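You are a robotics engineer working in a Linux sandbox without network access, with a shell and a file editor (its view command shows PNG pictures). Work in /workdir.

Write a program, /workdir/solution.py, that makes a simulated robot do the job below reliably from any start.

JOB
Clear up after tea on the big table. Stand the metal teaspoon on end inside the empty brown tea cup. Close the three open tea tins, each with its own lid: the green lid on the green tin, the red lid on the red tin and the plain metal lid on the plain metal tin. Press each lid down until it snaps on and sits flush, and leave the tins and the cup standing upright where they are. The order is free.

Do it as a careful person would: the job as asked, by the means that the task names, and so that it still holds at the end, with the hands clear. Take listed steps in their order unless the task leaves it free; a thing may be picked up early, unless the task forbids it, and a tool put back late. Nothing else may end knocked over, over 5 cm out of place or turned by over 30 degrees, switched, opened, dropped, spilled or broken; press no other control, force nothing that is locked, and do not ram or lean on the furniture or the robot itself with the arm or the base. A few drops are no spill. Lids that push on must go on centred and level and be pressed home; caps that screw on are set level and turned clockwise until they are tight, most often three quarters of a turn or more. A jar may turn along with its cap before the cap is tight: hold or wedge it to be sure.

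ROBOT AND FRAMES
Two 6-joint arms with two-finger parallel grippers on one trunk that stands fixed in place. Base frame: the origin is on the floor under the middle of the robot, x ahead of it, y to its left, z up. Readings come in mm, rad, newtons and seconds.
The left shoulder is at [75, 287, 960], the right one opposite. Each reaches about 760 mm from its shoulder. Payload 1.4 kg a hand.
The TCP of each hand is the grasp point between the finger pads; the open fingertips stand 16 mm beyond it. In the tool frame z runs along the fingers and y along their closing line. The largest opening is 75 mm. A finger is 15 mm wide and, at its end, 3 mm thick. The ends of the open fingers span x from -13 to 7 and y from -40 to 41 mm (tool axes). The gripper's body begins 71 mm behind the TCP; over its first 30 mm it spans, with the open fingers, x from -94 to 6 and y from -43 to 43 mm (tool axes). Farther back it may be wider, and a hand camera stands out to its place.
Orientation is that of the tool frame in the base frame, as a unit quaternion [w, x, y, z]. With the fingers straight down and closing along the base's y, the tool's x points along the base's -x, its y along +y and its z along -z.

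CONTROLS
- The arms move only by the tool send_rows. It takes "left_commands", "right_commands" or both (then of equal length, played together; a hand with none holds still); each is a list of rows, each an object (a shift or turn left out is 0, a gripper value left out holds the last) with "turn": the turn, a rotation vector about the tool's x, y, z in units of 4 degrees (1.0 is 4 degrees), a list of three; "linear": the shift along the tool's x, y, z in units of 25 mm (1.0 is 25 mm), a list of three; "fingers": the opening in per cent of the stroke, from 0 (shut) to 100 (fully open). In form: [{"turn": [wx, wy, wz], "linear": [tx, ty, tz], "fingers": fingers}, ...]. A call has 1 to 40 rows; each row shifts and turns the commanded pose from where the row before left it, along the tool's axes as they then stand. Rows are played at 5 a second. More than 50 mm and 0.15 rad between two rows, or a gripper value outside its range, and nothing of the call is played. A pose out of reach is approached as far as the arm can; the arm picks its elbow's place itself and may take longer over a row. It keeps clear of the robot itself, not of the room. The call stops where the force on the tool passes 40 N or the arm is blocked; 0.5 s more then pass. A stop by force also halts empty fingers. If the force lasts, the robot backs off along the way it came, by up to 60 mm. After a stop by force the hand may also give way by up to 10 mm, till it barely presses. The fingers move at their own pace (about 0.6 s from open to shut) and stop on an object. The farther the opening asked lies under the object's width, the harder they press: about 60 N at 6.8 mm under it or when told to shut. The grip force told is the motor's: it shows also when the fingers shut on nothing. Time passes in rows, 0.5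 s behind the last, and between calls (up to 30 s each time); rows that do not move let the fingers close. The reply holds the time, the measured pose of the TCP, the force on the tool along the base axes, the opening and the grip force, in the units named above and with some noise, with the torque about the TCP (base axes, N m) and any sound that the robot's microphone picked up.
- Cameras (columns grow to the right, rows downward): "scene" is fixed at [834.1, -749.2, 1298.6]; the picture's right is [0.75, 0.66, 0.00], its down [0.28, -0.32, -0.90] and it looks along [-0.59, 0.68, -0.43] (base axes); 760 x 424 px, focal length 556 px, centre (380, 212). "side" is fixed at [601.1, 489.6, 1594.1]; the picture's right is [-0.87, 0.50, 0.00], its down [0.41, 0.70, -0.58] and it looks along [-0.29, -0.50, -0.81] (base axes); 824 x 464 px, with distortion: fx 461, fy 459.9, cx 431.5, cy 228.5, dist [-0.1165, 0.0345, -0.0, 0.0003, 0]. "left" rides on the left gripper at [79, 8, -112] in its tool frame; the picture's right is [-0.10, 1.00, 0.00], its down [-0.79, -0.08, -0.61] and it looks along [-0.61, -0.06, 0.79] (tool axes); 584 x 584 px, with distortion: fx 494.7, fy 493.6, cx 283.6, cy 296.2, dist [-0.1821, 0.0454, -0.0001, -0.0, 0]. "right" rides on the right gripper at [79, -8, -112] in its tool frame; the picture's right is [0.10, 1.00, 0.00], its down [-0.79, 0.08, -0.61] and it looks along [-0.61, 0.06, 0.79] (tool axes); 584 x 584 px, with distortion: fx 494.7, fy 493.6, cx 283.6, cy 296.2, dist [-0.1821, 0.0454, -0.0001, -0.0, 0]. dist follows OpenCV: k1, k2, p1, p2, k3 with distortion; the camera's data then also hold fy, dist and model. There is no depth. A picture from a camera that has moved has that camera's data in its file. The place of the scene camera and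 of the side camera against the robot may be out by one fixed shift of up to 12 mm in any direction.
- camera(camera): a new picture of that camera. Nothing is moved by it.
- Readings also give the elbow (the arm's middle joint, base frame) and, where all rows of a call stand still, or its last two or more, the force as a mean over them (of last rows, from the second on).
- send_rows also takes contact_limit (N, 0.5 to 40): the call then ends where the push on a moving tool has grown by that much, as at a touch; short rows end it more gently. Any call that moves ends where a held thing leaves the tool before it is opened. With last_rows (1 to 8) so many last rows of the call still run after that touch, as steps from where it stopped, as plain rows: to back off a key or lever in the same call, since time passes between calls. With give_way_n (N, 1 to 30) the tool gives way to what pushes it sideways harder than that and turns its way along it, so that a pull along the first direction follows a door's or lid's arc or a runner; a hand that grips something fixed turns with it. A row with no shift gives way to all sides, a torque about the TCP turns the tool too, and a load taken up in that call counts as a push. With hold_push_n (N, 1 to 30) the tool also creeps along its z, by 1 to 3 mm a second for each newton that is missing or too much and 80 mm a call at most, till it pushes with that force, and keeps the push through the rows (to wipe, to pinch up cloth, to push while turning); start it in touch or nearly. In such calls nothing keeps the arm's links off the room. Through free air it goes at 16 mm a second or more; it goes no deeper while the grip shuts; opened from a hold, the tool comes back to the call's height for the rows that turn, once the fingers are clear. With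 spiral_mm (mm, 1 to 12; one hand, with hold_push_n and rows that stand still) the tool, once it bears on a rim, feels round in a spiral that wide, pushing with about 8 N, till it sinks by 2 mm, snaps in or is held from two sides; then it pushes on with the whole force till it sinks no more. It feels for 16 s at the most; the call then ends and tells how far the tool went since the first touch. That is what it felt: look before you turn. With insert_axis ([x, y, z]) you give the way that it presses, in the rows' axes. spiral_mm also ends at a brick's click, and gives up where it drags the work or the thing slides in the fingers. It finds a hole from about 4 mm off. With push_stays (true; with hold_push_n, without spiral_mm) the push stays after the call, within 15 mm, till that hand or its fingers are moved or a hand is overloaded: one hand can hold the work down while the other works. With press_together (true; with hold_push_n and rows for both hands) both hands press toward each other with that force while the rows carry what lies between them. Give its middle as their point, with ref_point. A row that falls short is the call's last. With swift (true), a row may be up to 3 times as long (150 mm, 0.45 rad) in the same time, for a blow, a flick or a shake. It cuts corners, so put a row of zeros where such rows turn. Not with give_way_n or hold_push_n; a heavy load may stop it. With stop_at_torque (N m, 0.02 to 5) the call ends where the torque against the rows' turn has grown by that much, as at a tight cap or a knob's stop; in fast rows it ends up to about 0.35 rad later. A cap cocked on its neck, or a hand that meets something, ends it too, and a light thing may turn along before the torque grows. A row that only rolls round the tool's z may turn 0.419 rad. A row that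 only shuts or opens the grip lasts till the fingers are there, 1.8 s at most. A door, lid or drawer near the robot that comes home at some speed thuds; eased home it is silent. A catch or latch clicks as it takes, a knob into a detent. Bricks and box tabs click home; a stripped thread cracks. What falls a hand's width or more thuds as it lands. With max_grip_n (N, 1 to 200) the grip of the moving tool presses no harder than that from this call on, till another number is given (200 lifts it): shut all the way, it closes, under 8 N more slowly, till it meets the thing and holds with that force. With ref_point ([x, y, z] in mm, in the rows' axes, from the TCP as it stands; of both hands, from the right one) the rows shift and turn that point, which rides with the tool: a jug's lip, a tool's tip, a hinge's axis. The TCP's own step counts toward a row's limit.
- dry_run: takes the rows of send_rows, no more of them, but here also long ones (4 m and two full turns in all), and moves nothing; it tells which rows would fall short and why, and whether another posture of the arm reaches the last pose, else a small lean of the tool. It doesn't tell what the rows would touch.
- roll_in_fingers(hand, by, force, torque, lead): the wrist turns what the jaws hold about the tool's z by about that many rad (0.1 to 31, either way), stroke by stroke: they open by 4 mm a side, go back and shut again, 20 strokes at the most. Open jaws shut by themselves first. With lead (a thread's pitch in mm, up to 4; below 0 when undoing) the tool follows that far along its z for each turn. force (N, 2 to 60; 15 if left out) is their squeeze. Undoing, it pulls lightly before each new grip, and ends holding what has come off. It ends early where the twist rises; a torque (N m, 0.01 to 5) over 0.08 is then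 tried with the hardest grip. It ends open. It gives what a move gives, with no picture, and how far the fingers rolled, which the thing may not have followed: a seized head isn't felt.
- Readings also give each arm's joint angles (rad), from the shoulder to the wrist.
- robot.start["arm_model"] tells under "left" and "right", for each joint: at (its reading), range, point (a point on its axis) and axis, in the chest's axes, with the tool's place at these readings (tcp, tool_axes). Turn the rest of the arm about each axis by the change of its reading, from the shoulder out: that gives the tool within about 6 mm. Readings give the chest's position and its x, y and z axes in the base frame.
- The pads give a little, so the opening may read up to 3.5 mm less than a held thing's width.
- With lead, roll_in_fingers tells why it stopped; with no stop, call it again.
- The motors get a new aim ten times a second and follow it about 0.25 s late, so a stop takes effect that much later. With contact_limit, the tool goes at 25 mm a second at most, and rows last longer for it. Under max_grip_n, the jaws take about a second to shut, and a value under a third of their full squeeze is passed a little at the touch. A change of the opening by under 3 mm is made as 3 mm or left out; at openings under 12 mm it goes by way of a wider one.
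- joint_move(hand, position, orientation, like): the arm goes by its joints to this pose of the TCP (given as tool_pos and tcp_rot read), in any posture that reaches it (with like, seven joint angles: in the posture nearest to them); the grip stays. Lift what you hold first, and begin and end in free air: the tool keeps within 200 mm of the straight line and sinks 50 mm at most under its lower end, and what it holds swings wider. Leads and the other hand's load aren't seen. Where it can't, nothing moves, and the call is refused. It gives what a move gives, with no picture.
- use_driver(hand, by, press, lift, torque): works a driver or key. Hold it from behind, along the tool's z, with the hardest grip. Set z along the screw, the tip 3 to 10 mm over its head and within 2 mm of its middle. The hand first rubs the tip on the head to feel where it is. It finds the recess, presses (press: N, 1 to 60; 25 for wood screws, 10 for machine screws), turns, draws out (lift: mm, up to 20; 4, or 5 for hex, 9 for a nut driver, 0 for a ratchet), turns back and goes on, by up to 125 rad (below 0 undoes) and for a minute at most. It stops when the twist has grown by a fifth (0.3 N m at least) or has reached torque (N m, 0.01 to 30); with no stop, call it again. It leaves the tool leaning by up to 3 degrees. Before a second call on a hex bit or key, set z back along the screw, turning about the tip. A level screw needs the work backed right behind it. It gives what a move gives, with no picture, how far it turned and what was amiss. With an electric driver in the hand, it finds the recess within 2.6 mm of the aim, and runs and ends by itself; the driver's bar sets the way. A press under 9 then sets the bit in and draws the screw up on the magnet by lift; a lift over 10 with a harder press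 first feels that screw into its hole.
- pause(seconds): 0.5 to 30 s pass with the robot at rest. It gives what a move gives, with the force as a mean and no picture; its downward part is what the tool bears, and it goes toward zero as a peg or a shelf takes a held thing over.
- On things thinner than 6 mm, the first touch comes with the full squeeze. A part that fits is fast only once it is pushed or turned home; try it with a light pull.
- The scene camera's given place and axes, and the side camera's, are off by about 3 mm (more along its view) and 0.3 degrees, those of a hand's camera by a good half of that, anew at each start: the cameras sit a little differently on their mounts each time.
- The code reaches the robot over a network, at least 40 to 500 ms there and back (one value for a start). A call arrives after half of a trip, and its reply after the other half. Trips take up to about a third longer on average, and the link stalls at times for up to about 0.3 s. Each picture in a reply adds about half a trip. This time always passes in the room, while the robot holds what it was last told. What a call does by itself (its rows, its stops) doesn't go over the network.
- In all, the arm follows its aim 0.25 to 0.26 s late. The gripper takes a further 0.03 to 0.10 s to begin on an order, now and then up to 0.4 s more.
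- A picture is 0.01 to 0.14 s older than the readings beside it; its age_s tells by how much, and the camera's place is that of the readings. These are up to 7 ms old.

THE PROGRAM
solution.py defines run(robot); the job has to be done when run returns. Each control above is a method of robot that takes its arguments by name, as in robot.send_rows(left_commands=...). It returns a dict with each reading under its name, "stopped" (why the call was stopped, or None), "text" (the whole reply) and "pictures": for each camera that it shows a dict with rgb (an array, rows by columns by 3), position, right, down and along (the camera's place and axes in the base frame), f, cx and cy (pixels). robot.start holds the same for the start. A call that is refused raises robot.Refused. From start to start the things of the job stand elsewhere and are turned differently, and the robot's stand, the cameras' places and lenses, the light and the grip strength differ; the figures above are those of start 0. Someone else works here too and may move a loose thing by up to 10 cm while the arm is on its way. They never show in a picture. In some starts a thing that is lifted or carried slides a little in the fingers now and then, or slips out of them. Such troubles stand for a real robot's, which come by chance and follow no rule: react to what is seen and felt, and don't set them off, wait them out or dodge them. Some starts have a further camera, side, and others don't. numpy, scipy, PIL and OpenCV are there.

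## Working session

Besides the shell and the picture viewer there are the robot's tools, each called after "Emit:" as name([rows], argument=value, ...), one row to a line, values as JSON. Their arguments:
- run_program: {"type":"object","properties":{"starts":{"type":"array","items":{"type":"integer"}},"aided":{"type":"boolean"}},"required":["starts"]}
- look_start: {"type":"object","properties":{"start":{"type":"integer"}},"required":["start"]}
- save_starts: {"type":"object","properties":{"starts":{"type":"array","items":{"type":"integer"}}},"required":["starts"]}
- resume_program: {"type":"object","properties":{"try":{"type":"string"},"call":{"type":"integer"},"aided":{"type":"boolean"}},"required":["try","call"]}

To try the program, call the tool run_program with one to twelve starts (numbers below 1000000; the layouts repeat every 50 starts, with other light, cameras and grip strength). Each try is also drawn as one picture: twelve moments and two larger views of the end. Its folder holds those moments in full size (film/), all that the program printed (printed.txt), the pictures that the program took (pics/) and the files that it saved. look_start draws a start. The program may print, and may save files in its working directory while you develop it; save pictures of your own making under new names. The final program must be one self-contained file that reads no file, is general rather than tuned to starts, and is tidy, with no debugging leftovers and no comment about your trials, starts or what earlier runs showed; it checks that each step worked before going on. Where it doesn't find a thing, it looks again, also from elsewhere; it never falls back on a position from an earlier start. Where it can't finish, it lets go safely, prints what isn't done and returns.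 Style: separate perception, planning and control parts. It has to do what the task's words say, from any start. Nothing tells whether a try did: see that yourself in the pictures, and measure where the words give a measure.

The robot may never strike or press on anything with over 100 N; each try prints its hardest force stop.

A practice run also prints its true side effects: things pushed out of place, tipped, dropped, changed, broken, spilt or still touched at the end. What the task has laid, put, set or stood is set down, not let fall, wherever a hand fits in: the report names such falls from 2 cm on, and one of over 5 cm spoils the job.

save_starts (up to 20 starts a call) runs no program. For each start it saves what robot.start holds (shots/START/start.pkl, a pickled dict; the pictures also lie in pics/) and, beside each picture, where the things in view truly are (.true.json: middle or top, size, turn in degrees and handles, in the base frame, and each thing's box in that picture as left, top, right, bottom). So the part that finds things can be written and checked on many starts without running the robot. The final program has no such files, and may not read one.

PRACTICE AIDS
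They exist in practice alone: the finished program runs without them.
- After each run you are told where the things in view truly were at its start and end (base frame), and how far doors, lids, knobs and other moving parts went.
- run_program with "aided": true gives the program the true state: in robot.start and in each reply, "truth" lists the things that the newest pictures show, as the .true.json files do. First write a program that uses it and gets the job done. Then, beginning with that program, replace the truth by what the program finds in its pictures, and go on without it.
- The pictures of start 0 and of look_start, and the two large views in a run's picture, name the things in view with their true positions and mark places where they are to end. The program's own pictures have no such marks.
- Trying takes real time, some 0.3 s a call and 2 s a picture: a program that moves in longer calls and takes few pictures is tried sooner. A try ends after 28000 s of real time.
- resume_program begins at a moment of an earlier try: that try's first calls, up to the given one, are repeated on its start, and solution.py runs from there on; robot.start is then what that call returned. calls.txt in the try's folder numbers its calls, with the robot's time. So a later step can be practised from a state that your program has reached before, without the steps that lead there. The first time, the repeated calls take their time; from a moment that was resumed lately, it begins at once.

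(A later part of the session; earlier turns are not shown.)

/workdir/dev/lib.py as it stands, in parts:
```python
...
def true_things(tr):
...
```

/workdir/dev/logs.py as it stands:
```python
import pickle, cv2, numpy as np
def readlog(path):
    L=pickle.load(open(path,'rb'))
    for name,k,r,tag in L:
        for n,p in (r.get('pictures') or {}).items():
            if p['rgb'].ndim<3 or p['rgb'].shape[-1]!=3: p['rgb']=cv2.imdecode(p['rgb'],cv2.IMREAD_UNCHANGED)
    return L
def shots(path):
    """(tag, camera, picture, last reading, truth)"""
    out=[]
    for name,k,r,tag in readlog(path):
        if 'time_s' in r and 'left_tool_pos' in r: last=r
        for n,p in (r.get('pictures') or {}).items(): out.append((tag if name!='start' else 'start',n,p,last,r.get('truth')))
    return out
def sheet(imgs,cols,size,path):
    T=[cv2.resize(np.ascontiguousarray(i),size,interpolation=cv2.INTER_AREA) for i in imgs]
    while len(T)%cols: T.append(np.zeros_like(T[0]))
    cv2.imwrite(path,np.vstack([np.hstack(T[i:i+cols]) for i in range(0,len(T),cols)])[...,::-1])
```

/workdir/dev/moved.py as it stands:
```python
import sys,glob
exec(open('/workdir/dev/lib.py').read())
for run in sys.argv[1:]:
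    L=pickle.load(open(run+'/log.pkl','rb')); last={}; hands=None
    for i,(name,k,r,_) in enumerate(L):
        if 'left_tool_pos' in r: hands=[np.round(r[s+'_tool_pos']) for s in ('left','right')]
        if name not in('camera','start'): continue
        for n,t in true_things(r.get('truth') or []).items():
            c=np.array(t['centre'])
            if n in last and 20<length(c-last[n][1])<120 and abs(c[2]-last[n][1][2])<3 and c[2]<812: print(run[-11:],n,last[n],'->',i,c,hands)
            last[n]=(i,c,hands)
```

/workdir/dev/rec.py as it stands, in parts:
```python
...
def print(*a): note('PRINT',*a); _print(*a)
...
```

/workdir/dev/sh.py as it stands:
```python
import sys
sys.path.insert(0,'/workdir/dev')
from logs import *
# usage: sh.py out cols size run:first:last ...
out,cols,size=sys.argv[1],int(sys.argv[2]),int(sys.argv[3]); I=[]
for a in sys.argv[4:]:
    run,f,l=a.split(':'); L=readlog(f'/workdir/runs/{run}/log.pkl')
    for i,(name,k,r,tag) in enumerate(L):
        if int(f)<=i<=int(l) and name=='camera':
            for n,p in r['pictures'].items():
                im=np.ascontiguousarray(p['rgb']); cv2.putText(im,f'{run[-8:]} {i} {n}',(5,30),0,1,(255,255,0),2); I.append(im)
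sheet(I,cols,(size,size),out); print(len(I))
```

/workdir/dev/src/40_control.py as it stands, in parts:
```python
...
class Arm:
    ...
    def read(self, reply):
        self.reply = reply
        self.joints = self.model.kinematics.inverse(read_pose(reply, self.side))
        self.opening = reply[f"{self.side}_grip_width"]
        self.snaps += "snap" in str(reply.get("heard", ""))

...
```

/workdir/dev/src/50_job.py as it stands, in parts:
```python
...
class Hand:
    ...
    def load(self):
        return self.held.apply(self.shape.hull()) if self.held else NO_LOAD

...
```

Emit:
run_program(starts=[8,9,10,11,12,13,14,15,16,17,18,19], aided=true)

```text
start 8: the program ran to its end; ended at 402 s after 219 calls; force stops 0; side effects: none; picture: runs/014_start8/film.png
truly, at the start (base frame, mm): tea caddy middle [502.0, -144.0, 794.0], turned -141.0 degrees; tea caddy middle [520.0, 200.0, 794.0], turned 115.0 degrees; tea tin middle [542.0, 17.0, 805.0], turned -85.0 degrees; teaspoon middle [376.0, 53.0, 747.0], turned 84.0 degrees; brown tea cup middle [475.0, 334.0, 779.0], turned -81.0 degrees; tea caddy lid middle [400.0, 190.0, 754.0], turned 90.0 degrees; tea tin lid middle [390.0, -70.0, 754.0], turned 90.0 degrees; tea caddy lid middle [400.0, -190.0, 754.0], turned 90.0 degrees; takoyaki griddle switch middle [611.0, -290.0, 770.0], turned to -0.0 degrees (shut 0.0, open 20.0); coffee mill crank middle [690.0, 303.0, 907.0], turned to -0.0 degrees (shut 0.0, open 360.0); green tea cup middle [650.0, -10.0, 779.0], turned 90.0 degrees; sesame mortar middle [680.0, 140.0, 772.0], turned 90.0 degrees
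truly, at the end (base frame, mm): tea caddy middle [498.0, -146.0, 794.0], turned -123.0 degrees; tea caddy middle [513.0, 200.0, 794.0], turned 120.0 degrees; tea tin middle [538.0, 20.0, 805.0], turned -85.0 degrees; teaspoon middle [480.0, 311.0, 808.0], turned 109.0 degrees; brown tea cup middle [475.0, 334.0, 779.0], turned -81.0 degrees; tea caddy lid middle [513.0, 200.0, 839.0], turned 90.0 degrees; tea caddy lid middle [498.0, -146.0, 839.0], turned 89.0 degrees; takoyaki griddle switch middle [611.0, -290.0, 770.0], turned to -0.0 degrees (shut 0.0, open 20.0)
truly, parts that move: takoyaki griddle switch turns from 0 (shut) to 20 (open) degrees: -0 at the start, -0 to -0 on the way, -0 at the end; coffee mill crank turns from 0 (shut) to 360 (open) degrees: -0 at the start, -0 to -0 on the way, -0 at the end; coffee mill drawer slides from 0 (shut) to 70 (open) mm: -0 at the start, -0 to -0 on the way, -0 at the end; pickle press screw turns from 0 (shut) to 2160 (open) degrees: 0 at the start, 0 to 0 on the way, 0 at the end; pickle press spindle slides from 0 (shut) to 121 (open) mm: 0 at the start, 0 to 0 on the way, 0 at the end; portable gas stove gas pointer turns from 0 (shut) to 60 (open) degrees: -0 at the start, -0 to -0 on the way, -0 at the end; portable gas stove cartridge lever slides from 0 (shut) to 30 (open) mm: 0 at the start, 0 to 0 on the way, 0 at the end; toaster browning dial turns from 0 (shut) to 250 (open) degrees: 100 at the start, 100 to 100 on the way, 100 at the end
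spoon: stopped in row 6 (left hand): the held thing left the tool; the commanded pose is now the measured one
all done

start 9: the program ran to its end; ended at 283 s after 150 calls; force stops 0; side effects: none; picture: runs/014_start9/film.png
truly, at the start (base frame, mm): tea caddy middle [449.0, -151.0, 794.0], turned 4.0 degrees; tea caddy middle [454.0, 91.0, 794.0], turned -87.0 degrees; tea tin middle [447.0, -34.0, 805.0], turned -174.0 degrees; teaspoon middle [304.0, 54.0, 747.0], turned -69.0 degrees; brown tea cup middle [436.0, 298.0, 779.0], turned 28.0 degrees; tea caddy lid middle [350.0, 190.0, 754.0], turned 90.0 degrees; tea tin lid middle [340.0, -70.0, 754.0], turned 90.0 degrees; tea caddy lid middle [350.0, -190.0, 754.0], turned 90.0 degrees; portable gas stove cartridge lever middle [556.0, -633.0, 785.0], slid to 0.0 (shut 0.0, open 30.0); takoyaki griddle switch middle [561.0, -290.0, 770.0], turned to -0.0 degrees (shut 0.0, open 20.0); green tea cup middle [600.0, -10.0, 779.0], turned 90.0 degrees; portable stove knob middle [557.0, -710.0, 783.0], turned to 0.0 degrees (shut 0.0, open 150.0); sesame mortar middle [630.0, 140.0, 772.0], turned 90.0 degrees; coffee mill crank middle [640.0, 303.0, 907.0], turned to -0.0 degrees (shut 0.0, open 360.0)
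truly, at the end (base frame, mm): tea caddy middle [446.0, -154.0, 794.0], turned -2.0 degrees; tea caddy middle [452.0, 91.0, 794.0], turned -78.0 degrees; tea tin middle [445.0, -35.0, 805.0], turned -174.0 degrees; teaspoon middle [435.0, 324.0, 810.0], turned -90.0 degrees; brown tea cup middle [436.0, 298.0, 779.0], turned 28.0 degrees; tea caddy lid middle [446.0, -154.0, 839.0], turned 74.0 degrees; pickle press screw middle [630.0, 621.0, 980.0], turned to 0.0 degrees (shut 0.0, open 2160.0); takoyaki griddle switch middle [561.0, -290.0, 770.0], turned to -0.0 degrees (shut 0.0, open 20.0); pickle press spindle middle [630.0, 630.0, 947.0], slid to 0.0 (shut 0.0, open 121.0); coffee mill crank middle [640.0, 303.0, 907.0], turned to -0.0 degrees (shut 0.0, open 360.0); pickle press plate middle [630.0, 630.0, 875.0], slid to -0.0 (shut 0.0, open 25.0); tea caddy lid middle [452.0, 91.0, 839.0], turned 114.0 degrees; coffee mill middle [640.0, 360.0, 808.0], turned -90.0 degrees; coffee mill drawer middle [630.0, 360.0, 765.0], slid to -0.0 (shut 0.0, open 70.0); portable stove knob middle [557.0, -710.0, 783.0], turned to 0.0 degrees (shut 0.0, open 150.0)
truly, parts that move: portable gas stove cartridge lever slides from 0 (shut) to 30 (open) mm: 0 at the start, 0 to 0 on the way, 0 at the end; takoyaki griddle switch turns from 0 (shut) to 20 (open) degrees: -0 at the start, -0 to -0 on the way, -0 at the end; portable stove knob turns from 0 (shut) to 150 (open) degrees: 0 at the start, 0 to 0 on the way, 0 at the end; coffee mill crank turns from 0 (shut) to 360 (open) degrees: -0 at the start, -0 to -0 on the way, -0 at the end; coffee mill drawer slides from 0 (shut) to 70 (open) mm: -0 at the start, -0 to -0 on the way, -0 at the end; pickle press screw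 turns from 0 (shut) to 2160 (open) degrees: 0 at the start, 0 to 0 on the way, 0 at the end; pickle press spindle slides from 0 (shut) to 121 (open) mm: 0 at the start, 0 to 0 on the way, 0 at the end; pickle press plate slides from 0 (shut) to 25 (open) mm: -0 at the start, -0 to -0 on the way, -0 at the end
all done

start 10: the program ran to its end; ended at 298 s after 172 calls; force stops 0; side effects: none; picture: runs/014_start10/film.png
truly, at the start (base frame, mm): tea caddy middle [468.0, -257.0, 794.0], turned 41.0 degrees; tea caddy middle [482.0, 118.0, 794.0], turned 180.0 degrees; tea tin middle [470.0, 14.0, 805.0], turned -109.0 degrees; teaspoon middle [344.0, 56.0, 747.0], turned -130.0 degrees; brown tea cup middle [460.0, 244.0, 779.0], turned 160.0 degrees; tea caddy lid middle [350.0, 190.0, 754.0], turned 90.0 degrees; tea tin lid middle [340.0, -70.0, 754.0], turned 90.0 degrees; tea caddy lid middle [350.0, -190.0, 754.0], turned 90.0 degrees; coffee mill crank middle [640.0, 302.0, 907.0], turned to -0.0 degrees (shut 0.0, open 360.0); sesame mortar middle [630.0, 140.0, 772.0], turned 90.0 degrees; portable gas stove gas pointer middle [568.0, -586.0, 765.0], turned to -0.0 degrees (shut 0.0, open 60.0); green tea cup middle [600.0, -10.0, 779.0], turned 90.0 degrees; takoyaki griddle switch middle [561.0, -290.0, 770.0], turned to -0.0 degrees (shut 0.0, open 20.0); pestle middle [630.0, 246.0, 753.0], turned 91.0 degrees
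truly, at the end (base frame, mm): tea caddy middle [465.0, -258.0, 794.0], turned 44.0 degrees; tea caddy middle [476.0, 118.0, 794.0], turned -174.0 degrees; tea tin middle [470.0, 14.0, 805.0], turned -109.0 degrees; teaspoon middle [464.0, 224.0, 806.0], turned 102.0 degrees; brown tea cup middle [460.0, 244.0, 779.0], turned 160.0 degrees; tea caddy lid middle [465.0, -258.0, 839.0], turned 65.0 degrees; pickle press screw middle [630.0, 621.0, 980.0], turned to 0.0 degrees (shut 0.0, open 2160.0); coffee mill crank middle [640.0, 302.0, 907.0], turned to -0.0 degrees (shut 0.0, open 360.0); pickle press spindle middle [630.0, 630.0, 947.0], slid to 0.0 (shut 0.0, open 121.0); tea caddy lid middle [476.0, 118.0, 839.0], turned 103.0 degrees; takoyaki griddle switch middle [561.0, -290.0, 770.0], turned to -0.0 degrees (shut 0.0, open 20.0); pickle press plate middle [630.0, 630.0, 875.0], slid to -0.0 (shut 0.0, open 25.0); coffee mill middle [640.0, 360.0, 808.0], turned -90.0 degrees; coffee mill drawer middle [631.0, 360.0, 765.0], slid to -0.0 (shut 0.0, open 70.0); pickle press middle [630.0, 630.0, 848.0], turned -90.0 degrees
truly, parts that move: coffee mill crank turns from 0 (shut) to 360 (open) degrees: -0 at the start, -0 to -0 on the way, -0 at the end; portable gas stove gas pointer turns from 0 (shut) to 60 (open) degrees: -0 at the start, -0 to -0 on the way, -0 at the end; takoyaki griddle switch turns from 0 (shut) to 20 (open) degrees: -0 at the start, -0 to -0 on the way, -0 at the end; coffee mill drawer slides from 0 (shut) to 70 (open) mm: -0 at the start, -0 to -0 on the way, -0 at the end; pickle press screw turns from 0 (shut) to 2160 (open) degrees: 0 at the start, 0 to 0 on the way, 0 at the end; pickle press spindle slides from 0 (shut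) to 121 (open) mm: 0 at the start, 0 to 0 on the way, 0 at the end; pickle press plate slides from 0 (shut) to 25 (open) mm: -0 at the start, -0 to -0 on the way, -0 at the end; portable gas stove cartridge lever slides from 0 (shut) to 30 (open) mm: 0 at the start, 0 to 0 on the way, 0 at the end
all done

start 11: the program ran to its end; ended at 376 s after 176 calls; force stops 0; side effects: none; picture: runs/014_start11/film.png
truly, at the start (base frame, mm): tea caddy middle [574.0, -349.0, 794.0], turned -127.0 degrees; tea caddy middle [579.0, 68.0, 794.0], turned -9.0 degrees; tea tin middle [557.0, -116.0, 805.0], turned -11.0 degrees; teaspoon middle [468.0, -30.0, 747.0], turned 179.0 degrees; brown tea cup middle [556.0, 189.0, 779.0], turned 86.0 degrees; tea caddy lid middle [450.0, 90.0, 754.0], turned 90.0 degrees; tea caddy lid middle [450.0, -290.0, 754.0], turned 90.0 degrees; tea tin lid middle [440.0, -170.0, 754.0], turned 90.0 degrees
truly, at the end (base frame, mm): tea caddy middle [572.0, -349.0, 794.0], turned -138.0 degrees; tea caddy middle [574.0, 70.0, 794.0], turned -16.0 degrees; tea tin middle [555.0, -116.0, 805.0], turned -11.0 degrees; teaspoon middle [563.0, 166.0, 809.0], turned 105.0 degrees; brown tea cup middle [556.0, 189.0, 779.0], turned 86.0 degrees; tea caddy lid middle [572.0, -349.0, 839.0], turned 83.0 degrees
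truly, parts that move: coffee mill crank turns from 0 (shut) to 360 (open) degrees: -0 at the start, -0 to -0 on the way, -0 at the end; coffee mill drawer slides from 0 (shut) to 70 (open) mm: -0 at the start, -0 to -0 on the way, -0 at the end; pickle press spindle slides from 0 (shut) to 121 (open) mm: 0 at the start, 0 to 0 on the way, 0 at the end; pickle press plate slides from 0 (shut) to 25 (open) mm: -0 at the start, -0 to -0 on the way, -0 at the end; takoyaki griddle switch turns from 0 (shut) to 20 (open) degrees: -0 at the start, -0 to -0 on the way, -0 at the end; portable gas stove cartridge lever slides from 0 (shut) to 30 (open) mm: 0 at the start, 0 to 0 on the way, 0 at the end; toaster browning dial turns from 0 (shut) to 250 (open) degrees: 100 at the start, 100 to 100 on the way, 100 at the end
all done

start 12: the program ran to its end; ended at 537 s after 268 calls; force stops 0; side effects: none; picture: runs/014_start12/film.png
truly, at the start (base frame, mm): tea caddy middle [579.0, -144.0, 794.0], turned -143.0 degrees; tea caddy middle [571.0, 159.0, 794.0], turned -34.0 degrees; tea tin middle [535.0, -22.0, 805.0], turned 165.0 degrees; teaspoon middle [430.0, 108.0, 747.0], turned -166.0 degrees; brown tea cup middle [447.0, 285.0, 779.0], turned -96.0 degrees; tea caddy lid middle [450.0, 190.0, 754.0], turned 90.0 degrees; tea tin lid middle [440.0, -70.0, 754.0], turned 90.0 degrees; tea caddy lid middle [450.0, -190.0, 754.0], turned 90.0 degrees
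truly, at the end (base frame, mm): tea caddy middle [574.0, -146.0, 794.0], turned -139.0 degrees; tea caddy middle [571.0, 161.0, 794.0], turned -30.0 degrees; tea tin middle [531.0, -23.0, 805.0], turned 165.0 degrees; teaspoon middle [447.0, 263.0, 811.0], turned 114.0 degrees; brown tea cup middle [447.0, 285.0, 779.0], turned -96.0 degrees; tea caddy lid middle [571.0, 161.0, 839.0], turned 45.0 degrees
truly, parts that move: coffee mill crank turns from 0 (shut) to 360 (open) degrees: -0 at the start, -0 to -0 on the way, -0 at the end; coffee mill drawer slides from 0 (shut) to 70 (open) mm: -0 at the start, -0 to -0 on the way, -0 at the end; pickle press screw turns from 0 (shut) to 2160 (open) degrees: 0 at the start, 0 to 0 on the way, 0 at the end; pickle press spindle slides from 0 (shut) to 121 (open) mm: 0 at the start, 0 to 0 on the way, 0 at the end; takoyaki griddle switch turns from 0 (shut) to 20 (open) degrees: -0 at the start, -0 to -0 on the way, -0 at the end; toaster browning dial turns from 0 (shut) to 250 (open) degrees: 100 at the start, 100 to 100 on the way, 100 at the end; portable gas stove gas pointer turns from 0 (shut) to 60 (open) degrees: -0 at the start, -0 to -0 on the way, -0 at the end; portable gas stove cartridge lever slides from 0 (shut) to 30 (open) mm: 0 at the start, 0 to 0 on the way, 0 at the end
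spoon: stopped in row 6 (left hand): the held thing left the tool; the commanded pose is now the measured one
spoon: stopped in row 26 (left hand): the held thing left the tool; the commanded pose is now the measured one
all done

start 13: the program ran to its end; ended at 262 s after 160 calls; force stops 0; side effects: none; picture: runs/014_start13/film.png
truly, at the start (base frame, mm): tea caddy middle [558.0, -209.0, 794.0], turned -165.0 degrees; tea caddy middle [533.0, 86.0, 794.0], turned 125.0 degrees; tea tin middle [539.0, -72.0, 805.0], turned 98.0 degrees; teaspoon middle [377.0, 14.0, 747.0], turned -5.0 degrees; brown tea cup middle [487.0, 245.0, 779.0], turned -20.0 degrees; tea caddy lid middle [400.0, 140.0, 754.0], turned 90.0 degrees; tea tin lid middle [390.0, -120.0, 754.0], turned 90.0 degrees; tea caddy lid middle [400.0, -240.0, 754.0], turned 90.0 degrees
truly, at the end (base frame, mm): tea caddy middle [557.0, -210.0, 794.0], turned -160.0 degrees; tea caddy middle [524.0, 87.0, 794.0], turned 121.0 degrees; tea tin middle [537.0, -73.0, 805.0], turned 100.0 degrees; teaspoon middle [487.0, 220.0, 809.0], turned 86.0 degrees; brown tea cup middle [487.0, 245.0, 779.0], turned -20.0 degrees; tea caddy lid middle [557.0, -210.0, 839.0], turned 90.0 degrees; takoyaki griddle switch middle [611.0, -340.0, 770.0], turned to -0.0 degrees (shut 0.0, open 20.0); pickle press screw middle [680.0, 571.0, 980.0], turned to 0.0 degrees (shut 0.0, open 2160.0); kitchen timer middle [450.0, 835.0, 915.0], turned -180.0 degrees; pickle press spindle middle [680.0, 580.0, 947.0], slid to 0.0 (shut 0.0, open 121.0); kitchen timer start key middle [416.0, 859.0, 930.0], slid to -0.0 (shut 0.0, open 3.0); pickle press plate middle [680.0, 580.0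, 875.0], slid to -0.0 (shut 0.0, open 25.0)
truly, parts that move: coffee mill crank turns from 0 (shut) to 360 (open) degrees: -0 at the start, -0 to -0 on the way, -0 at the end; coffee mill drawer slides from 0 (shut) to 70 (open) mm: -0 at the start, -0 to -0 on the way, -0 at the end; pickle press screw turns from 0 (shut) to 2160 (open) degrees: 0 at the start, 0 to 0 on the way, 0 at the end; pickle press spindle slides from 0 (shut) to 121 (open) mm: 0 at the start, 0 to 0 on the way, 0 at the end; pickle press plate slides from 0 (shut) to 25 (open) mm: -0 at the start, -0 to -0 on the way, -0 at the end; kitchen timer start key slides from 0 (shut) to 3 (open) mm: -0 at the start, -0 to -0 on the way, -0 at the end; takoyaki griddle switch turns from 0 (shut) to 20 (open) degrees: -0 at the start, -0 to -0 on the way, -0 at the end; toaster browning dial turns from 0 (shut) to 250 (open) degrees: 100 at the start, 100 to 100 on the way, 100 at the end
all done

start 14: the program ran to its end; ended at 327 s after 157 calls; force stops 0; side effects: none; picture: runs/014_start14/film.png
truly, at the start (base frame, mm): tea caddy middle [511.0, -169.0, 794.0], turned -6.0 degrees; tea caddy middle [520.0, 168.0, 794.0], turned 52.0 degrees; tea tin middle [505.0, -63.0, 805.0], turned -171.0 degrees; teaspoon middle [378.0, 72.0, 747.0], turned 14.0 degrees; brown tea cup middle [563.0, 375.0, 779.0], turned 122.0 degrees; tea caddy lid middle [400.0, 190.0, 754.0], turned 90.0 degrees; tea tin lid middle [390.0, -70.0, 754.0], turned 90.0 degrees; tea caddy lid middle [400.0, -190.0, 754.0], turned 90.0 degrees; coffee mill crank middle [690.0, 303.0, 907.0], turned to -0.0 degrees (shut 0.0, open 360.0); portable gas stove cartridge lever middle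 [606.0, -633.0, 785.0], slid to 0.0 (shut 0.0, open 30.0); takoyaki griddle switch middle [611.0, -290.0, 770.0], turned to -0.0 degrees (shut 0.0, open 20.0)
truly, at the end (base frame, mm): tea caddy middle [509.0, -170.0, 794.0], turned -21.0 degrees; tea caddy middle [518.0, 168.0, 794.0], turned 51.0 degrees; tea tin middle [505.0, -63.0, 805.0], turned -170.0 degrees; teaspoon middle [574.0, 354.0, 808.0], turned 121.0 degrees; brown tea cup middle [563.0, 375.0, 779.0], turned 122.0 degrees; tea caddy lid middle [509.0, -170.0, 839.0], turned 88.0 degrees; tea caddy lid middle [518.0, 168.0, 839.0], turned 100.0 degrees; portable gas stove cartridge lever middle [606.0, -633.0, 785.0], slid to 0.0 (shut 0.0, open 30.0); takoyaki griddle switch middle [611.0, -290.0, 770.0], turned to -0.0 degrees (shut 0.0, open 20.0)
truly, parts that move: coffee mill crank turns from 0 (shut) to 360 (open) degrees: -0 at the start, -0 to -0 on the way, -0 at the end; portable gas stove cartridge lever slides from 0 (shut) to 30 (open) mm: 0 at the start, 0 to 0 on the way, 0 at the end; takoyaki griddle switch turns from 0 (shut) to 20 (open) degrees: -0 at the start, -0 to -0 on the way, -0 at the end; coffee mill drawer slides from 0 (shut) to 70 (open) mm: -0 at the start, -0 to -0 on the way, -0 at the end; pickle press screw turns from 0 (shut) to 2160 (open) degrees: 0 at the start, 0 to 0 on the way, 0 at the end; pickle press spindle slides from 0 (shut) to 121 (open) mm: 0 at the start, 0 to 0 on the way, 0 at the end; portable gas stove gas pointer turns from 0 (shut) to 60 (open) degrees: -0 at the start, -0 to -0 on the way, -0 at the end; toaster browning dial turns from 0 (shut) to 250 (open) degrees: 100 at the start, 100 to 100 on the way, 100 at the end
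all done

start 15: the program ran to its end; ended at 352 s after 172 calls; force stops 0; side effects: none; picture: runs/014_start15/film.png
truly, at the start (base frame, mm): tea caddy middle [539.0, -239.0, 794.0], turned 126.0 degrees; tea caddy middle [533.0, 171.0, 794.0], turned 108.0 degrees; tea tin middle [536.0, 9.0, 805.0], turned -47.0 degrees; teaspoon middle [375.0, 68.0, 747.0], turned -36.0 degrees; brown tea cup middle [505.0, 290.0, 779.0], turned -39.0 degrees; tea caddy lid middle [400.0, 190.0, 754.0], turned 90.0 degrees; tea tin lid middle [390.0, -70.0, 754.0], turned 90.0 degrees; tea caddy lid middle [400.0, -190.0, 754.0], turned 90.0 degrees; coffee mill crank middle [690.0, 302.0, 907.0], turned to -0.0 degrees (shut 0.0, open 360.0); portable gas stove cartridge lever middle [606.0, -633.0, 785.0], slid to 0.0 (shut 0.0, open 30.0); takoyaki griddle switch middle [611.0, -290.0, 770.0], turned to -0.0 degrees (shut 0.0, open 20.0)
truly, at the end (base frame, mm): tea caddy middle [541.0, -234.0, 794.0], turned 110.0 degrees; tea caddy middle [527.0, 170.0, 794.0], turned 112.0 degrees; tea tin middle [535.0, 10.0, 805.0], turned -47.0 degrees; teaspoon middle [509.0, 265.0, 809.0], turned 106.0 degrees; brown tea cup middle [505.0, 290.0, 779.0], turned -39.0 degrees; tea caddy lid middle [541.0, -234.0, 839.0], turned 80.0 degrees; tea caddy lid middle [527.0, 170.0, 839.0], turned 97.0 degrees; portable gas stove cartridge lever middle [606.0, -633.0, 785.0], slid to 0.0 (shut 0.0, open 30.0); takoyaki griddle switch middle [611.0, -290.0, 770.0], turned to -0.0 degrees (shut 0.0, open 20.0)
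truly, parts that move: coffee mill crank turns from 0 (shut) to 360 (open) degrees: -0 at the start, -0 to -0 on the way, -0 at the end; portable gas stove cartridge lever slides from 0 (shut) to 30 (open) mm: 0 at the start, 0 to 0 on the way, 0 at the end; takoyaki griddle switch turns from 0 (shut) to 20 (open) degrees: -0 at the start, -0 to -0 on the way, -0 at the end; coffee mill drawer slides from 0 (shut) to 70 (open) mm: -0 at the start, -0 to -0 on the way, -0 at the end; pickle press screw turns from 0 (shut) to 2160 (open) degrees: 0 at the start, 0 to 0 on the way, 0 at the end; pickle press spindle slides from 0 (shut) to 121 (open) mm: 0 at the start, 0 to 0 on the way, 0 at the end; portable gas stove gas pointer turns from 0 (shut) to 60 (open) degrees: -0 at the start, -0 to -0 on the way, -0 at the end; toaster browning dial turns from 0 (shut) to 250 (open) degrees: 100 at the start, 100 to 100 on the way, 100 at the end
all done

start 16: the program ran to its end; ended at 354 s after 188 calls; force stops 0; side effects: none; picture: runs/014_start16/film.png
truly, at the start (base frame, mm): tea caddy middle [584.0, -182.0, 794.0], turned 31.0 degrees; tea caddy middle [589.0, 99.0, 794.0], turned -31.0 degrees; tea tin middle [584.0, -65.0, 805.0], turned 139.0 degrees; teaspoon middle [437.0, -33.0, 747.0], turned 178.0 degrees; brown tea cup middle [541.0, 343.0, 779.0], turned -117.0 degrees; tea caddy lid middle [450.0, 140.0, 754.0], turned 90.0 degrees; tea tin lid middle [440.0, -120.0, 754.0], turned 90.0 degrees; tea caddy lid middle [450.0, -240.0, 754.0], turned 90.0 degrees
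truly, at the end (base frame, mm): tea caddy middle [582.0, -179.0, 794.0], turned 23.0 degrees; tea caddy middle [585.0, 100.0, 794.0], turned -35.0 degrees; tea tin middle [580.0, -66.0, 805.0], turned 139.0 degrees; teaspoon middle [547.0, 319.0, 809.0], turned 91.0 degrees; brown tea cup middle [541.0, 343.0, 779.0], turned -117.0 degrees; tea caddy lid middle [582.0, -179.0, 839.0], turned 93.0 degrees
truly, parts that move: coffee mill crank turns from 0 (shut) to 360 (open) degrees: -0 at the start, -0 to -0 on the way, -0 at the end; coffee mill drawer slides from 0 (shut) to 70 (open) mm: -0 at the start, -0 to -0 on the way, -0 at the end; pickle press screw turns from 0 (shut) to 2160 (open) degrees: 0 at the start, 0 to 0 on the way, 0 at the end; pickle press spindle slides from 0 (shut) to 121 (open) mm: 0 at the start, 0 to 0 on the way, 0 at the end; pickle press plate slides from 0 (shut) to 25 (open) mm: -0 at the start, -0 to -0 on the way, -0 at the end; takoyaki griddle switch turns from 0 (shut) to 20 (open) degrees: -0 at the start, -0 to -0 on the way, -0 at the end; toaster browning dial turns from 0 (shut) to 250 (open) degrees: 100 at the start, 100 to 100 on the way, 100 at the end
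spoon: the spoon is not where it was
all done

start 17: the program ran to its end; ended at 352 s after 200 calls; force stops 0; side effects: none; picture: runs/014_start17/film.png
truly, at the start (base frame, mm): tea caddy middle [519.0, -248.0, 794.0], turned 120.0 degrees; tea caddy middle [530.0, 79.0, 794.0], turned -48.0 degrees; tea tin middle [507.0, -74.0, 805.0], turned -169.0 degrees; teaspoon middle [387.0, 5.0, 747.0], turned 111.0 degrees; brown tea cup middle [447.0, 311.0, 779.0], turned -19.0 degrees; tea caddy lid middle [400.0, 140.0, 754.0], turned 90.0 degrees; tea tin lid middle [390.0, -120.0, 754.0], turned 90.0 degrees; tea caddy lid middle [400.0, -240.0, 754.0], turned 90.0 degrees; coffee mill crank middle [690.0, 253.0, 907.0], turned to -0.0 degrees (shut 0.0, open 360.0); sesame mortar middle [680.0, 90.0, 772.0], turned 90.0 degrees
truly, at the end (base frame, mm): tea caddy middle [516.0, -246.0, 794.0], turned 111.0 degrees; tea caddy middle [529.0, 80.0, 794.0], turned -56.0 degrees; tea tin middle [508.0, -72.0, 805.0], turned -178.0 degrees; teaspoon middle [446.0, 337.0, 810.0], turned -92.0 degrees; brown tea cup middle [447.0, 311.0, 779.0], turned -19.0 degrees; tea caddy lid middle [516.0, -246.0, 839.0], turned 89.0 degrees; takoyaki griddle switch middle [611.0, -340.0, 770.0], turned to -0.0 degrees (shut 0.0, open 20.0); pickle press screw middle [680.0, 571.0, 980.0], turned to 0.0 degrees (shut 0.0, open 2160.0); kitchen timer middle [450.0, 835.0, 915.0], turned -180.0 degrees; pickle press spindle middle [680.0, 580.0, 947.0], slid to 0.0 (shut 0.0, open 121.0); kitchen timer start key middle [416.0, 859.0, 930.0], slid to -0.0 (shut 0.0, open 3.0)
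truly, parts that move: coffee mill crank turns from 0 (shut) to 360 (open) degrees: -0 at the start, -0 to -0 on the way, -0 at the end; coffee mill drawer slides from 0 (shut) to 70 (open) mm: -0 at the start, -0 to -0 on the way, -0 at the end; pickle press screw turns from 0 (shut) to 2160 (open) degrees: 0 at the start, 0 to 0 on the way, 0 at the end; pickle press spindle slides from 0 (shut) to 121 (open) mm: 0 at the start, 0 to 0 on the way, 0 at the end; pickle press plate slides from 0 (shut) to 25 (open) mm: -0 at the start, -0 to -0 on the way, -0 at the end; kitchen timer start key slides from 0 (shut) to 3 (open) mm: -0 at the start, -0 to -0 on the way, -0 at the end; takoyaki griddle switch turns from 0 (shut) to 20 (open) degrees: -0 at the start, -0 to -0 on the way, -0 at the end
all done

start 18: the program ran to its end; ended at 297 s after 161 calls; force stops 0; side effects: none; picture: runs/014_start18/film.png
truly, at the start (base frame, mm): tea caddy middle [504.0, -198.0, 794.0], turned -20.0 degrees; tea caddy middle [523.0, 121.0, 794.0], turned -96.0 degrees; tea tin middle [526.0, -64.0, 805.0], turned -157.0 degrees; teaspoon middle [388.0, -20.0, 747.0], turned 4.0 degrees; brown tea cup middle [522.0, 244.0, 779.0], turned -14.0 degrees; tea caddy lid middle [400.0, 140.0, 754.0], turned 90.0 degrees; tea tin lid middle [390.0, -120.0, 754.0], turned 90.0 degrees; tea caddy lid middle [400.0, -240.0, 754.0], turned 90.0 degrees; takoyaki griddle switch middle [611.0, -340.0, 770.0], turned to -0.0 degrees (shut 0.0, open 20.0)
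truly, at the end (base frame, mm): tea caddy middle [502.0, -199.0, 794.0], turned -15.0 degrees; tea caddy middle [521.0, 123.0, 794.0], turned -100.0 degrees; tea tin middle [526.0, -64.0, 805.0], turned -157.0 degrees; teaspoon middle [526.0, 220.0, 809.0], turned 101.0 degrees; brown tea cup middle [522.0, 244.0, 779.0], turned -14.0 degrees; tea caddy lid middle [502.0, -199.0, 839.0], turned 85.0 degrees; takoyaki griddle switch middle [611.0, -340.0, 770.0], turned to -0.0 degrees (shut 0.0, open 20.0); pickle press screw middle [680.0, 571.0, 980.0], turned to 0.0 degrees (shut 0.0, open 2160.0); tea caddy lid middle [521.0, 123.0, 839.0], turned 102.0 degrees; kitchen timer middle [450.0, 835.0, 915.0], turned -180.0 degrees; pickle press spindle middle [680.0, 580.0, 947.0], slid to 0.0 (shut 0.0, open 121.0); kitchen timer start key middle [416.0, 859.0, 930.0], slid to -0.0 (shut 0.0, open 3.0)
truly, parts that move: takoyaki griddle switch turns from 0 (shut) to 20 (open) degrees: -0 at the start, -0 to -0 on the way, -0 at the end; coffee mill crank turns from 0 (shut) to 360 (open) degrees: -0 at the start, -0 to -0 on the way, -0 at the end; coffee mill drawer slides from 0 (shut) to 70 (open) mm: -0 at the start, -0 to -0 on the way, -0 at the end; pickle press screw turns from 0 (shut) to 2160 (open) degrees: 0 at the start, 0 to 0 on the way, 0 at the end; pickle press spindle slides from 0 (shut) to 121 (open) mm: 0 at the start, 0 to 0 on the way, 0 at the end; pickle press plate slides from 0 (shut) to 25 (open) mm: -0 at the start, -0 to -0 on the way, -0 at the end; kitchen timer start key slides from 0 (shut) to 3 (open) mm: -0 at the start, -0 to -0 on the way, -0 at the end; portable gas stove gas pointer turns from 0 (shut) to 60 (open) degrees: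 -0 at the start, -0 to -0 on the way, -0 at the end
all done

start 19: the program ran to its end; ended at 349 s after 181 calls; force stops 0; side effects: none; picture: runs/014_start19/film.png
truly, at the start (base frame, mm): tea caddy middle [580.0, -225.0, 794.0], turned 17.0 degrees; tea caddy middle [545.0, 13.0, 794.0], turned 107.0 degrees; tea tin middle [582.0, -101.0, 805.0], turned -135.0 degrees; teaspoon middle [432.0, -34.0, 747.0], turned 91.0 degrees; brown tea cup middle [531.0, 259.0, 779.0], turned 153.0 degrees; tea tin lid middle [440.0, -170.0, 754.0], turned 90.0 degrees; tea caddy lid middle [450.0, 90.0, 754.0], turned 90.0 degrees; tea caddy lid middle [450.0, -290.0, 754.0], turned 90.0 degrees
truly, at the end (base frame, mm): tea caddy middle [579.0, -226.0, 794.0], turned 17.0 degrees; tea caddy middle [539.0, 19.0, 794.0], turned 88.0 degrees; tea tin middle [580.0, -101.0, 805.0], turned -135.0 degrees; teaspoon middle [540.0, 284.0, 811.0], turned -101.0 degrees; brown tea cup middle [531.0, 259.0, 779.0], turned 153.0 degrees; kitchen timer middle [500.0, 785.0, 915.0], turned -180.0 degrees; kitchen timer start key middle [466.0, 809.0, 930.0], slid to -0.0 (shut 0.0, open 3.0); tea caddy lid middle [579.0, -226.0, 839.0], turned 95.0 degrees; kitchen timer seconds key middle [500.0, 809.0, 930.0], slid to -0.0 (shut 0.0, open 3.0)
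truly, parts that move: coffee mill crank turns from 0 (shut) to 360 (open) degrees: -0 at the start, -0 to -0 on the way, -0 at the end; coffee mill drawer slides from 0 (shut) to 70 (open) mm: -0 at the start, -0 to -0 on the way, -0 at the end; pickle press screw turns from 0 (shut) to 2160 (open) degrees: 0 at the start, 0 to 0 on the way, 0 at the end; pickle press spindle slides from 0 (shut) to 121 (open) mm: 0 at the start, 0 to 0 on the way, 0 at the end; pickle press plate slides from 0 (shut) to 25 (open) mm: -0 at the start, -0 to -0 on the way, -0 at the end; kitchen timer start key slides from 0 (shut) to 3 (open) mm: -0 at the start, -0 to -0 on the way, -0 at the end; kitchen timer seconds key slides from 0 (shut) to 3 (open) mm: -0 at the start, -0 to -0 on the way, -0 at the end; takoyaki griddle switch turns from 0 (shut) to 20 (open) degrees: -0 at the start, -0 to -0 on the way, -0 at the end
all done
```

```bash
cd /workdir && cat > dev/sum.py <<'E'
import sys,re,os,pickle
exec(open('/workdir/dev/lib.py').read())
for run in sys.argv[1:]:
    N=open(run+'/notes.txt').read().split('\n'); o=[]; hooks=0; force=0
    for l in N:
        t=l.split('] ',1)[-1].strip(); w=t.split()
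        if not w: continue
        if w[0]=='plan': o.append(f'|{w[1][0]}{w[2][0] if w[1]!="spoon" else "p"}'+(f'{w[3][0]}{float(w[4]):.0f}' if w[1]!='spoon' else f'{w[2][0]}{float(w[3]):.0f}'+('' if t.endswith('None)') else 'L')))
        elif w[0]=='hook': hooks+=1
        elif w[0]=='press': force=w[1]
        elif w[0]=='closed': o.append(f'h{hooks} F{force}'+('' if w[1]=='True' and w[2]!='None' else ' ?'+w[1]+w[2])); hooks=0
        elif w[0]=='handle': o.append('H'+w[1])
        elif w[0]=='into': o.append(f'c{float(w[2]):.0f}')
        elif w[0]=='tin' and w[-1]=='None': o.append('notin')
        elif w[0]=='PRINT' and w[1]!='all': o.append('<'+t[6:60]+'>')
        elif w[0]=='LOST': o.append('LOST')
        elif w[0]=='survey': o.append('S')
        elif w[0]=='held':
            x=np.array(re.findall(r'-?\d+\.?\d*',t),float)
            if abs(x[3:]).max()>2.5: o.append(f'tilt{x[3:]}')
    print(os.path.basename(run),' '.join(o))
E
python dev/sum.py runs/014*; python dev/moved.py runs/014* | cut -c1-100; sed -n '/plan spoon/,$p' runs/014_start12/notes.txt | cut -c1-200 | grep -v settle
```

```text
014_start10 S |glr18 h6 F16 |mlr17 h9 F19 |rll14 h7 F13 |spl11L |spl14 c14 H0.51 H0.77
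014_start11 S |glr17 h8 F13 |mlr17 h7 F19 |rll14 h7 F22 |spr10L |spl13 c13 H0.42 H0.79
014_start12 S |glr16 notin h7 F13 |mlr16 h10 F25 |rll7 h7 F16 |spr11L |spl14 LOST <spoon: stopped in row 6 (left hand): the held thing le> S |spl14 LOST <spoon: stopped in row 26 (left hand): the held thing l> S |spl8 c15 H0.39 H0.66
014_start13 S |glr17 h8 F13 |mlr17 h7 F22 |rll15 h7 F22 |spl16 c16 H0.60
014_start14 S |rll17 h8 F22 |mlr16 h8 F19 |glr15 h8 F16 |spl14 c14 H0.76
014_start15 S |glr18 h16 F13 |rll17 h8 F19 |mlr16 h7 F16 |spl15 c15 H0.77
014_start16 S |mlr16 h7 F22 |glr16 h8 F16 |rll15 h7 F19 |spr12L |spl15 <spoon: the spoon is not where it was> |spl15 c15 H0.78
014_start17 S |glr18 h7 F13 |mlr17 h9 F22 |rll15 h18 F16 |spr13L |spl16 c16 H0.85
014_start18 S |glr17 h7 F22 |mlr17 h6 F19 |rll16 h7 F22 |spl15 c15 H0.78
014_start19 S |glr17 h7 F22 |mlr16 h7 F22 |rll13 h8 F19 |spl12L |spl15 c15 H0.88
014_start8 S |rll17 h8 F22 |glr17 h10 F16 |mll14 h10 F25 |spl12L |spl15 LOST <spoon: stopped in row 6 (left hand): the held thing le> S |spl15 c15 H0.69
014_start9 S |glr17 h7 F10 |rll16 h7 F16 |mlr16 h6 F19 |spl16 c16 H0.83
014_start16 spoon (151, array([434., -32., 747.]), [array([356.,  29., 988.]), array([ 260., -450., 
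[142] plan spoon right 11.24 (SpoonGrip(facing=-1, pitch=0.4188790204786391, along=-10.0), (array([426.6, 115.2, 739.9]), -90.00000000000001))
[145]   spoon close [ 3.6 -2.3 -0.3] 0.53 0.81
[152] spoon grip 5.90
[165] spot spoon [429.9 110.  739.8] 0 0
[165] plan spoon left 14.30 (SpoonGrip(facing=1, pitch=0.13962634015954636, along=-42.0), None)
[168]   spoon close [ 0.3  0.5 -0.7] 0.68 1.00
[172] spoon grip 7.40
[174] !! stopped in row 6 (left hand): the held thing left the tool; the commanded pose is now the measured one None
[175] LOST spoon
[178] PRINT spoon: stopped in row 6 (left hand): the held thing left the tool; the commanded pose is now the measured one
[197] survey {'red tin': array([568., 165.]), 'cup': array([443., 288.]), 'metal tin': array([531., -21.]), 'green tin': array([ 575., -143.])} [426.1 160.7 739.9]
[200] spot spoon [425.9 157.  739.9] 0 0
[200] plan spoon left 14.30 (SpoonGrip(facing=1, pitch=0.13962634015954636, along=-42.0), None)
[203]   spoon close [-1.2  4.5  0.1] 0.57 0.94
[210] spoon grip 7.40
[212] !! stopped in row 26 (left hand): the held thing left the tool; the commanded pose is now the measured one thud
[213] LOST spoon
[216] PRINT spoon: stopped in row 26 (left hand): the held thing left the tool; the commanded pose is now the measured one
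[235] survey {'red tin': array([568., 165.]), 'cup': array([443., 288.]), 'metal tin': array([530., -23.]), 'green tin': array([ 574., -144.])} [468.9 209.6 740. ]
[238] spot spoon [466.1 210.6 739.9] 0 0
[238] plan spoon left 8.49 (SpoonGrip(facing=1, pitch=0.5585053606381855, along=-42.0), None)
[241]   spoon close [ 4.4 -0.9 -0.6] 0.65 1.00
[247] spoon grip 7.00
[250] spot cup [443.5 290.4 818. ] 0 0
[251] into cup 15.49 90.00 20.00
[256]   cup change 0.01
[261] in cup [ 2.  -0.2  1.8] 1.10
[264]   handle 0.39
[266] spot cup [443.6 289.  818. ] 0 0
[267]   handle 0.66
[268] PRINT all done
```

```bash
cd /workdir && sed -n '/plan spoon/,$p' runs/014_start8/notes.txt | cut -c1-200 | grep -v "settle\|survey" | head -12; python dev/sh.py /tmp/s1.png 5 300 014_start12:168:173 014_start12:203:211 014_start12:241:267 014_start8:140:156; python - <<'E'
exec(open('/workdir/dev/lib.py').read())
for run,a,b in (('014_start12',169,176),('014_start12',207,213),('014_start12',244,263)):
    L=pickle.load(open(f'/workdir/runs/{run}/log.pkl','rb'))
    for i in range(a,b):
        n,k,r,_=L[i]; t=true_things(r.get('truth') or []).get('spoon')
        print(i,n,len(k.get('left_commands',[])),r.get('time_s'),r.get('left_tool_pos'),r.get('left_grip_width'),r.get('left_grip_force'),t and (t['centre'],t.get('tilt'),t['foot_top_z']))
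E
```

```text
[139] plan spoon left 12.21 (SpoonGrip(facing=-1, pitch=-0.2792526803190927, along=-42.0), (array([378.1,  51.5, 740.1]), -90.00000000000001))
[142]   spoon close [-2.7  1.5 -0.2] 0.70 0.66
[150] spoon grip 7.50
[158] spot spoon [376.9  50.7 740.1] 0 0
[158] plan spoon left 15.29 (SpoonGrip(facing=1, pitch=0.2792526803190927, along=-42.0), None)
[161]   spoon close [ 0.  -1.4 -0.4] 0.73 1.00
[166] !! stopped in row 6 (left hand): the held thing left the tool; the commanded pose is now the measured one None
[167] LOST spoon
[170] PRINT spoon: stopped in row 6 (left hand): the held thing left the tool; the commanded pose is now the measured one
[192] spot spoon [374.   51.9 740. ] 0 0
[192] plan spoon left 15.31 (SpoonGrip(facing=1, pitch=0.2792526803190927, along=-42.0), None)
[195]   spoon close [-2.1  1.8 -0.5] 0.56 1.00
16
169 send_rows 9 332.4 [432.6, 151.4, 755.3] 28.1 0.1 ([434.0, 105.0, 747.0], 0, [740.0, 754.0])
170 send_rows 2 333.6 [432.9, 151.6, 755.2] 28.5 0.8 ([434.0, 105.0, 747.0], 0, [740.0, 754.0])
171 send_rows 2 335.0 [433.1, 151.4, 755.2] 7.4 54.3 ([434.0, 105.0, 747.0], 0, [740.0, 755.0])
172 send_rows 6 337.0 [431.7, 150.7, 778.2] 7.4 53.9 ([433.0, 106.0, 769.0], 1, [762.0, 777.0])
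173 camera 0 None None None None ([433.0, 106.0, 769.0], 1, [762.0, 777.0])
174 send_rows 26 339.8 [430.5, 152.3, 901.9] 0.0 37.5 ([430.0, 153.0, 747.0], 18, [736.0, 759.0])
175 send_rows 3 341.2 [430.5, 152.3, 902.0] 0.0 38.0 ([430.0, 153.0, 747.0], 18, [736.0, 759.0])
207 send_rows 2 411.4 [427.0, 202.5, 755.0] 28.1 0.8 ([430.0, 153.0, 747.0], 18, [736.0, 759.0])
208 send_rows 2 412.6 [426.9, 202.5, 754.7] 28.1 0.6 ([430.0, 153.0, 747.0], 18, [736.0, 759.0])
209 send_rows 2 414.2 [428.4, 202.3, 754.8] 7.8 53.9 ([429.0, 153.0, 747.0], 18, [736.0, 759.0])
210 send_rows 6 416.2 [427.2, 203.6, 777.6] 7.4 54.2 ([428.0, 154.0, 758.0], 23, [732.0, 784.0])
211 camera 0 None None None None ([428.0, 154.0, 758.0], 23, [732.0, 784.0])
212 send_rows 28 422.8 [388.9, 275.8, 978.4] 0.0 40.7 ([472.0, 206.0, 747.0], 18, [736.0, 759.0])
244 send_rows 2 492.0 [424.1, 214.9, 753.4] 28.1 0.0 ([472.0, 206.0, 747.0], 18, [736.0, 759.0])
245 send_rows 2 493.2 [424.3, 214.9, 753.4] 28.1 0.0 ([472.0, 206.0, 747.0], 18, [736.0, 759.0])
246 send_rows 2 494.6 [431.3, 213.5, 753.7] 7.0 53.6 ([477.0, 205.0, 748.0], 18, [736.0, 759.0])
247 send_rows 6 496.6 [430.8, 213.4, 778.0] 7.0 54.0 ([477.0, 206.0, 771.0], 18, [760.0, 783.0])
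248 camera 0 None None None None ([477.0, 206.0, 771.0], 18, [760.0, 783.0])
249 send_rows 19 501.6 [387.5, 278.1, 982.1] 7.0 54.1 ([427.0, 277.0, 956.0], 31, [919.0, 994.0])
250 camera 0 None None None None ([427.0, 277.0, 956.0], 31, [919.0, 994.0])
251 camera 0 None None None None ([427.0, 277.0, 956.0], 31, [919.0, 994.0])
252 send_rows 28 509.9 [452.5, 260.1, 947.8] 1.1 54.3 ([447.0, 264.0, 894.0], 100, [823.0, 964.0])
253 send_rows 2 511.1 [452.8, 260.2, 948.1] 1.1 54.2 ([448.0, 263.0, 894.0], 100, [823.0, 964.0])
254 send_rows 2 512.3 [448.9, 259.2, 944.5] 1.1 54.2 ([443.0, 262.0, 890.0], 100, [820.0, 961.0])
255 camera 0 None None None None ([443.0, 262.0, 890.0], 100, [820.0, 961.0])
256 camera 0 None None None None ([443.0, 262.0, 890.0], 100, [820.0, 961.0])
257 send_rows 11 516.2 [450.0, 260.1, 874.8] 1.1 53.5 ([445.0, 262.0, 821.0], 100, [750.0, 891.0])
258 send_rows 5 518.0 [448.1, 258.4, 865.8] 1.1 54.3 ([443.0, 261.0, 812.0], 100, [742.0, 883.0])
259 send_rows 2 519.2 [452.0, 258.7, 865.1] 1.1 54.1 ([446.0, 262.0, 812.0], 100, [741.0, 882.0])
260 send_rows 2 520.4 [452.0, 259.0, 864.7] 1.1 53.6 ([447.0, 263.0, 811.0], 100, [741.0, 882.0])
261 camera 0 None None None None ([447.0, 263.0, 811.0], 100, [741.0, 882.0])
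262 send_rows 2 522.6 [451.3, 259.5, 863.4] 45.5 0.1 ([447.0, 263.0, 811.0], 99, [741.0, 881.0])
```

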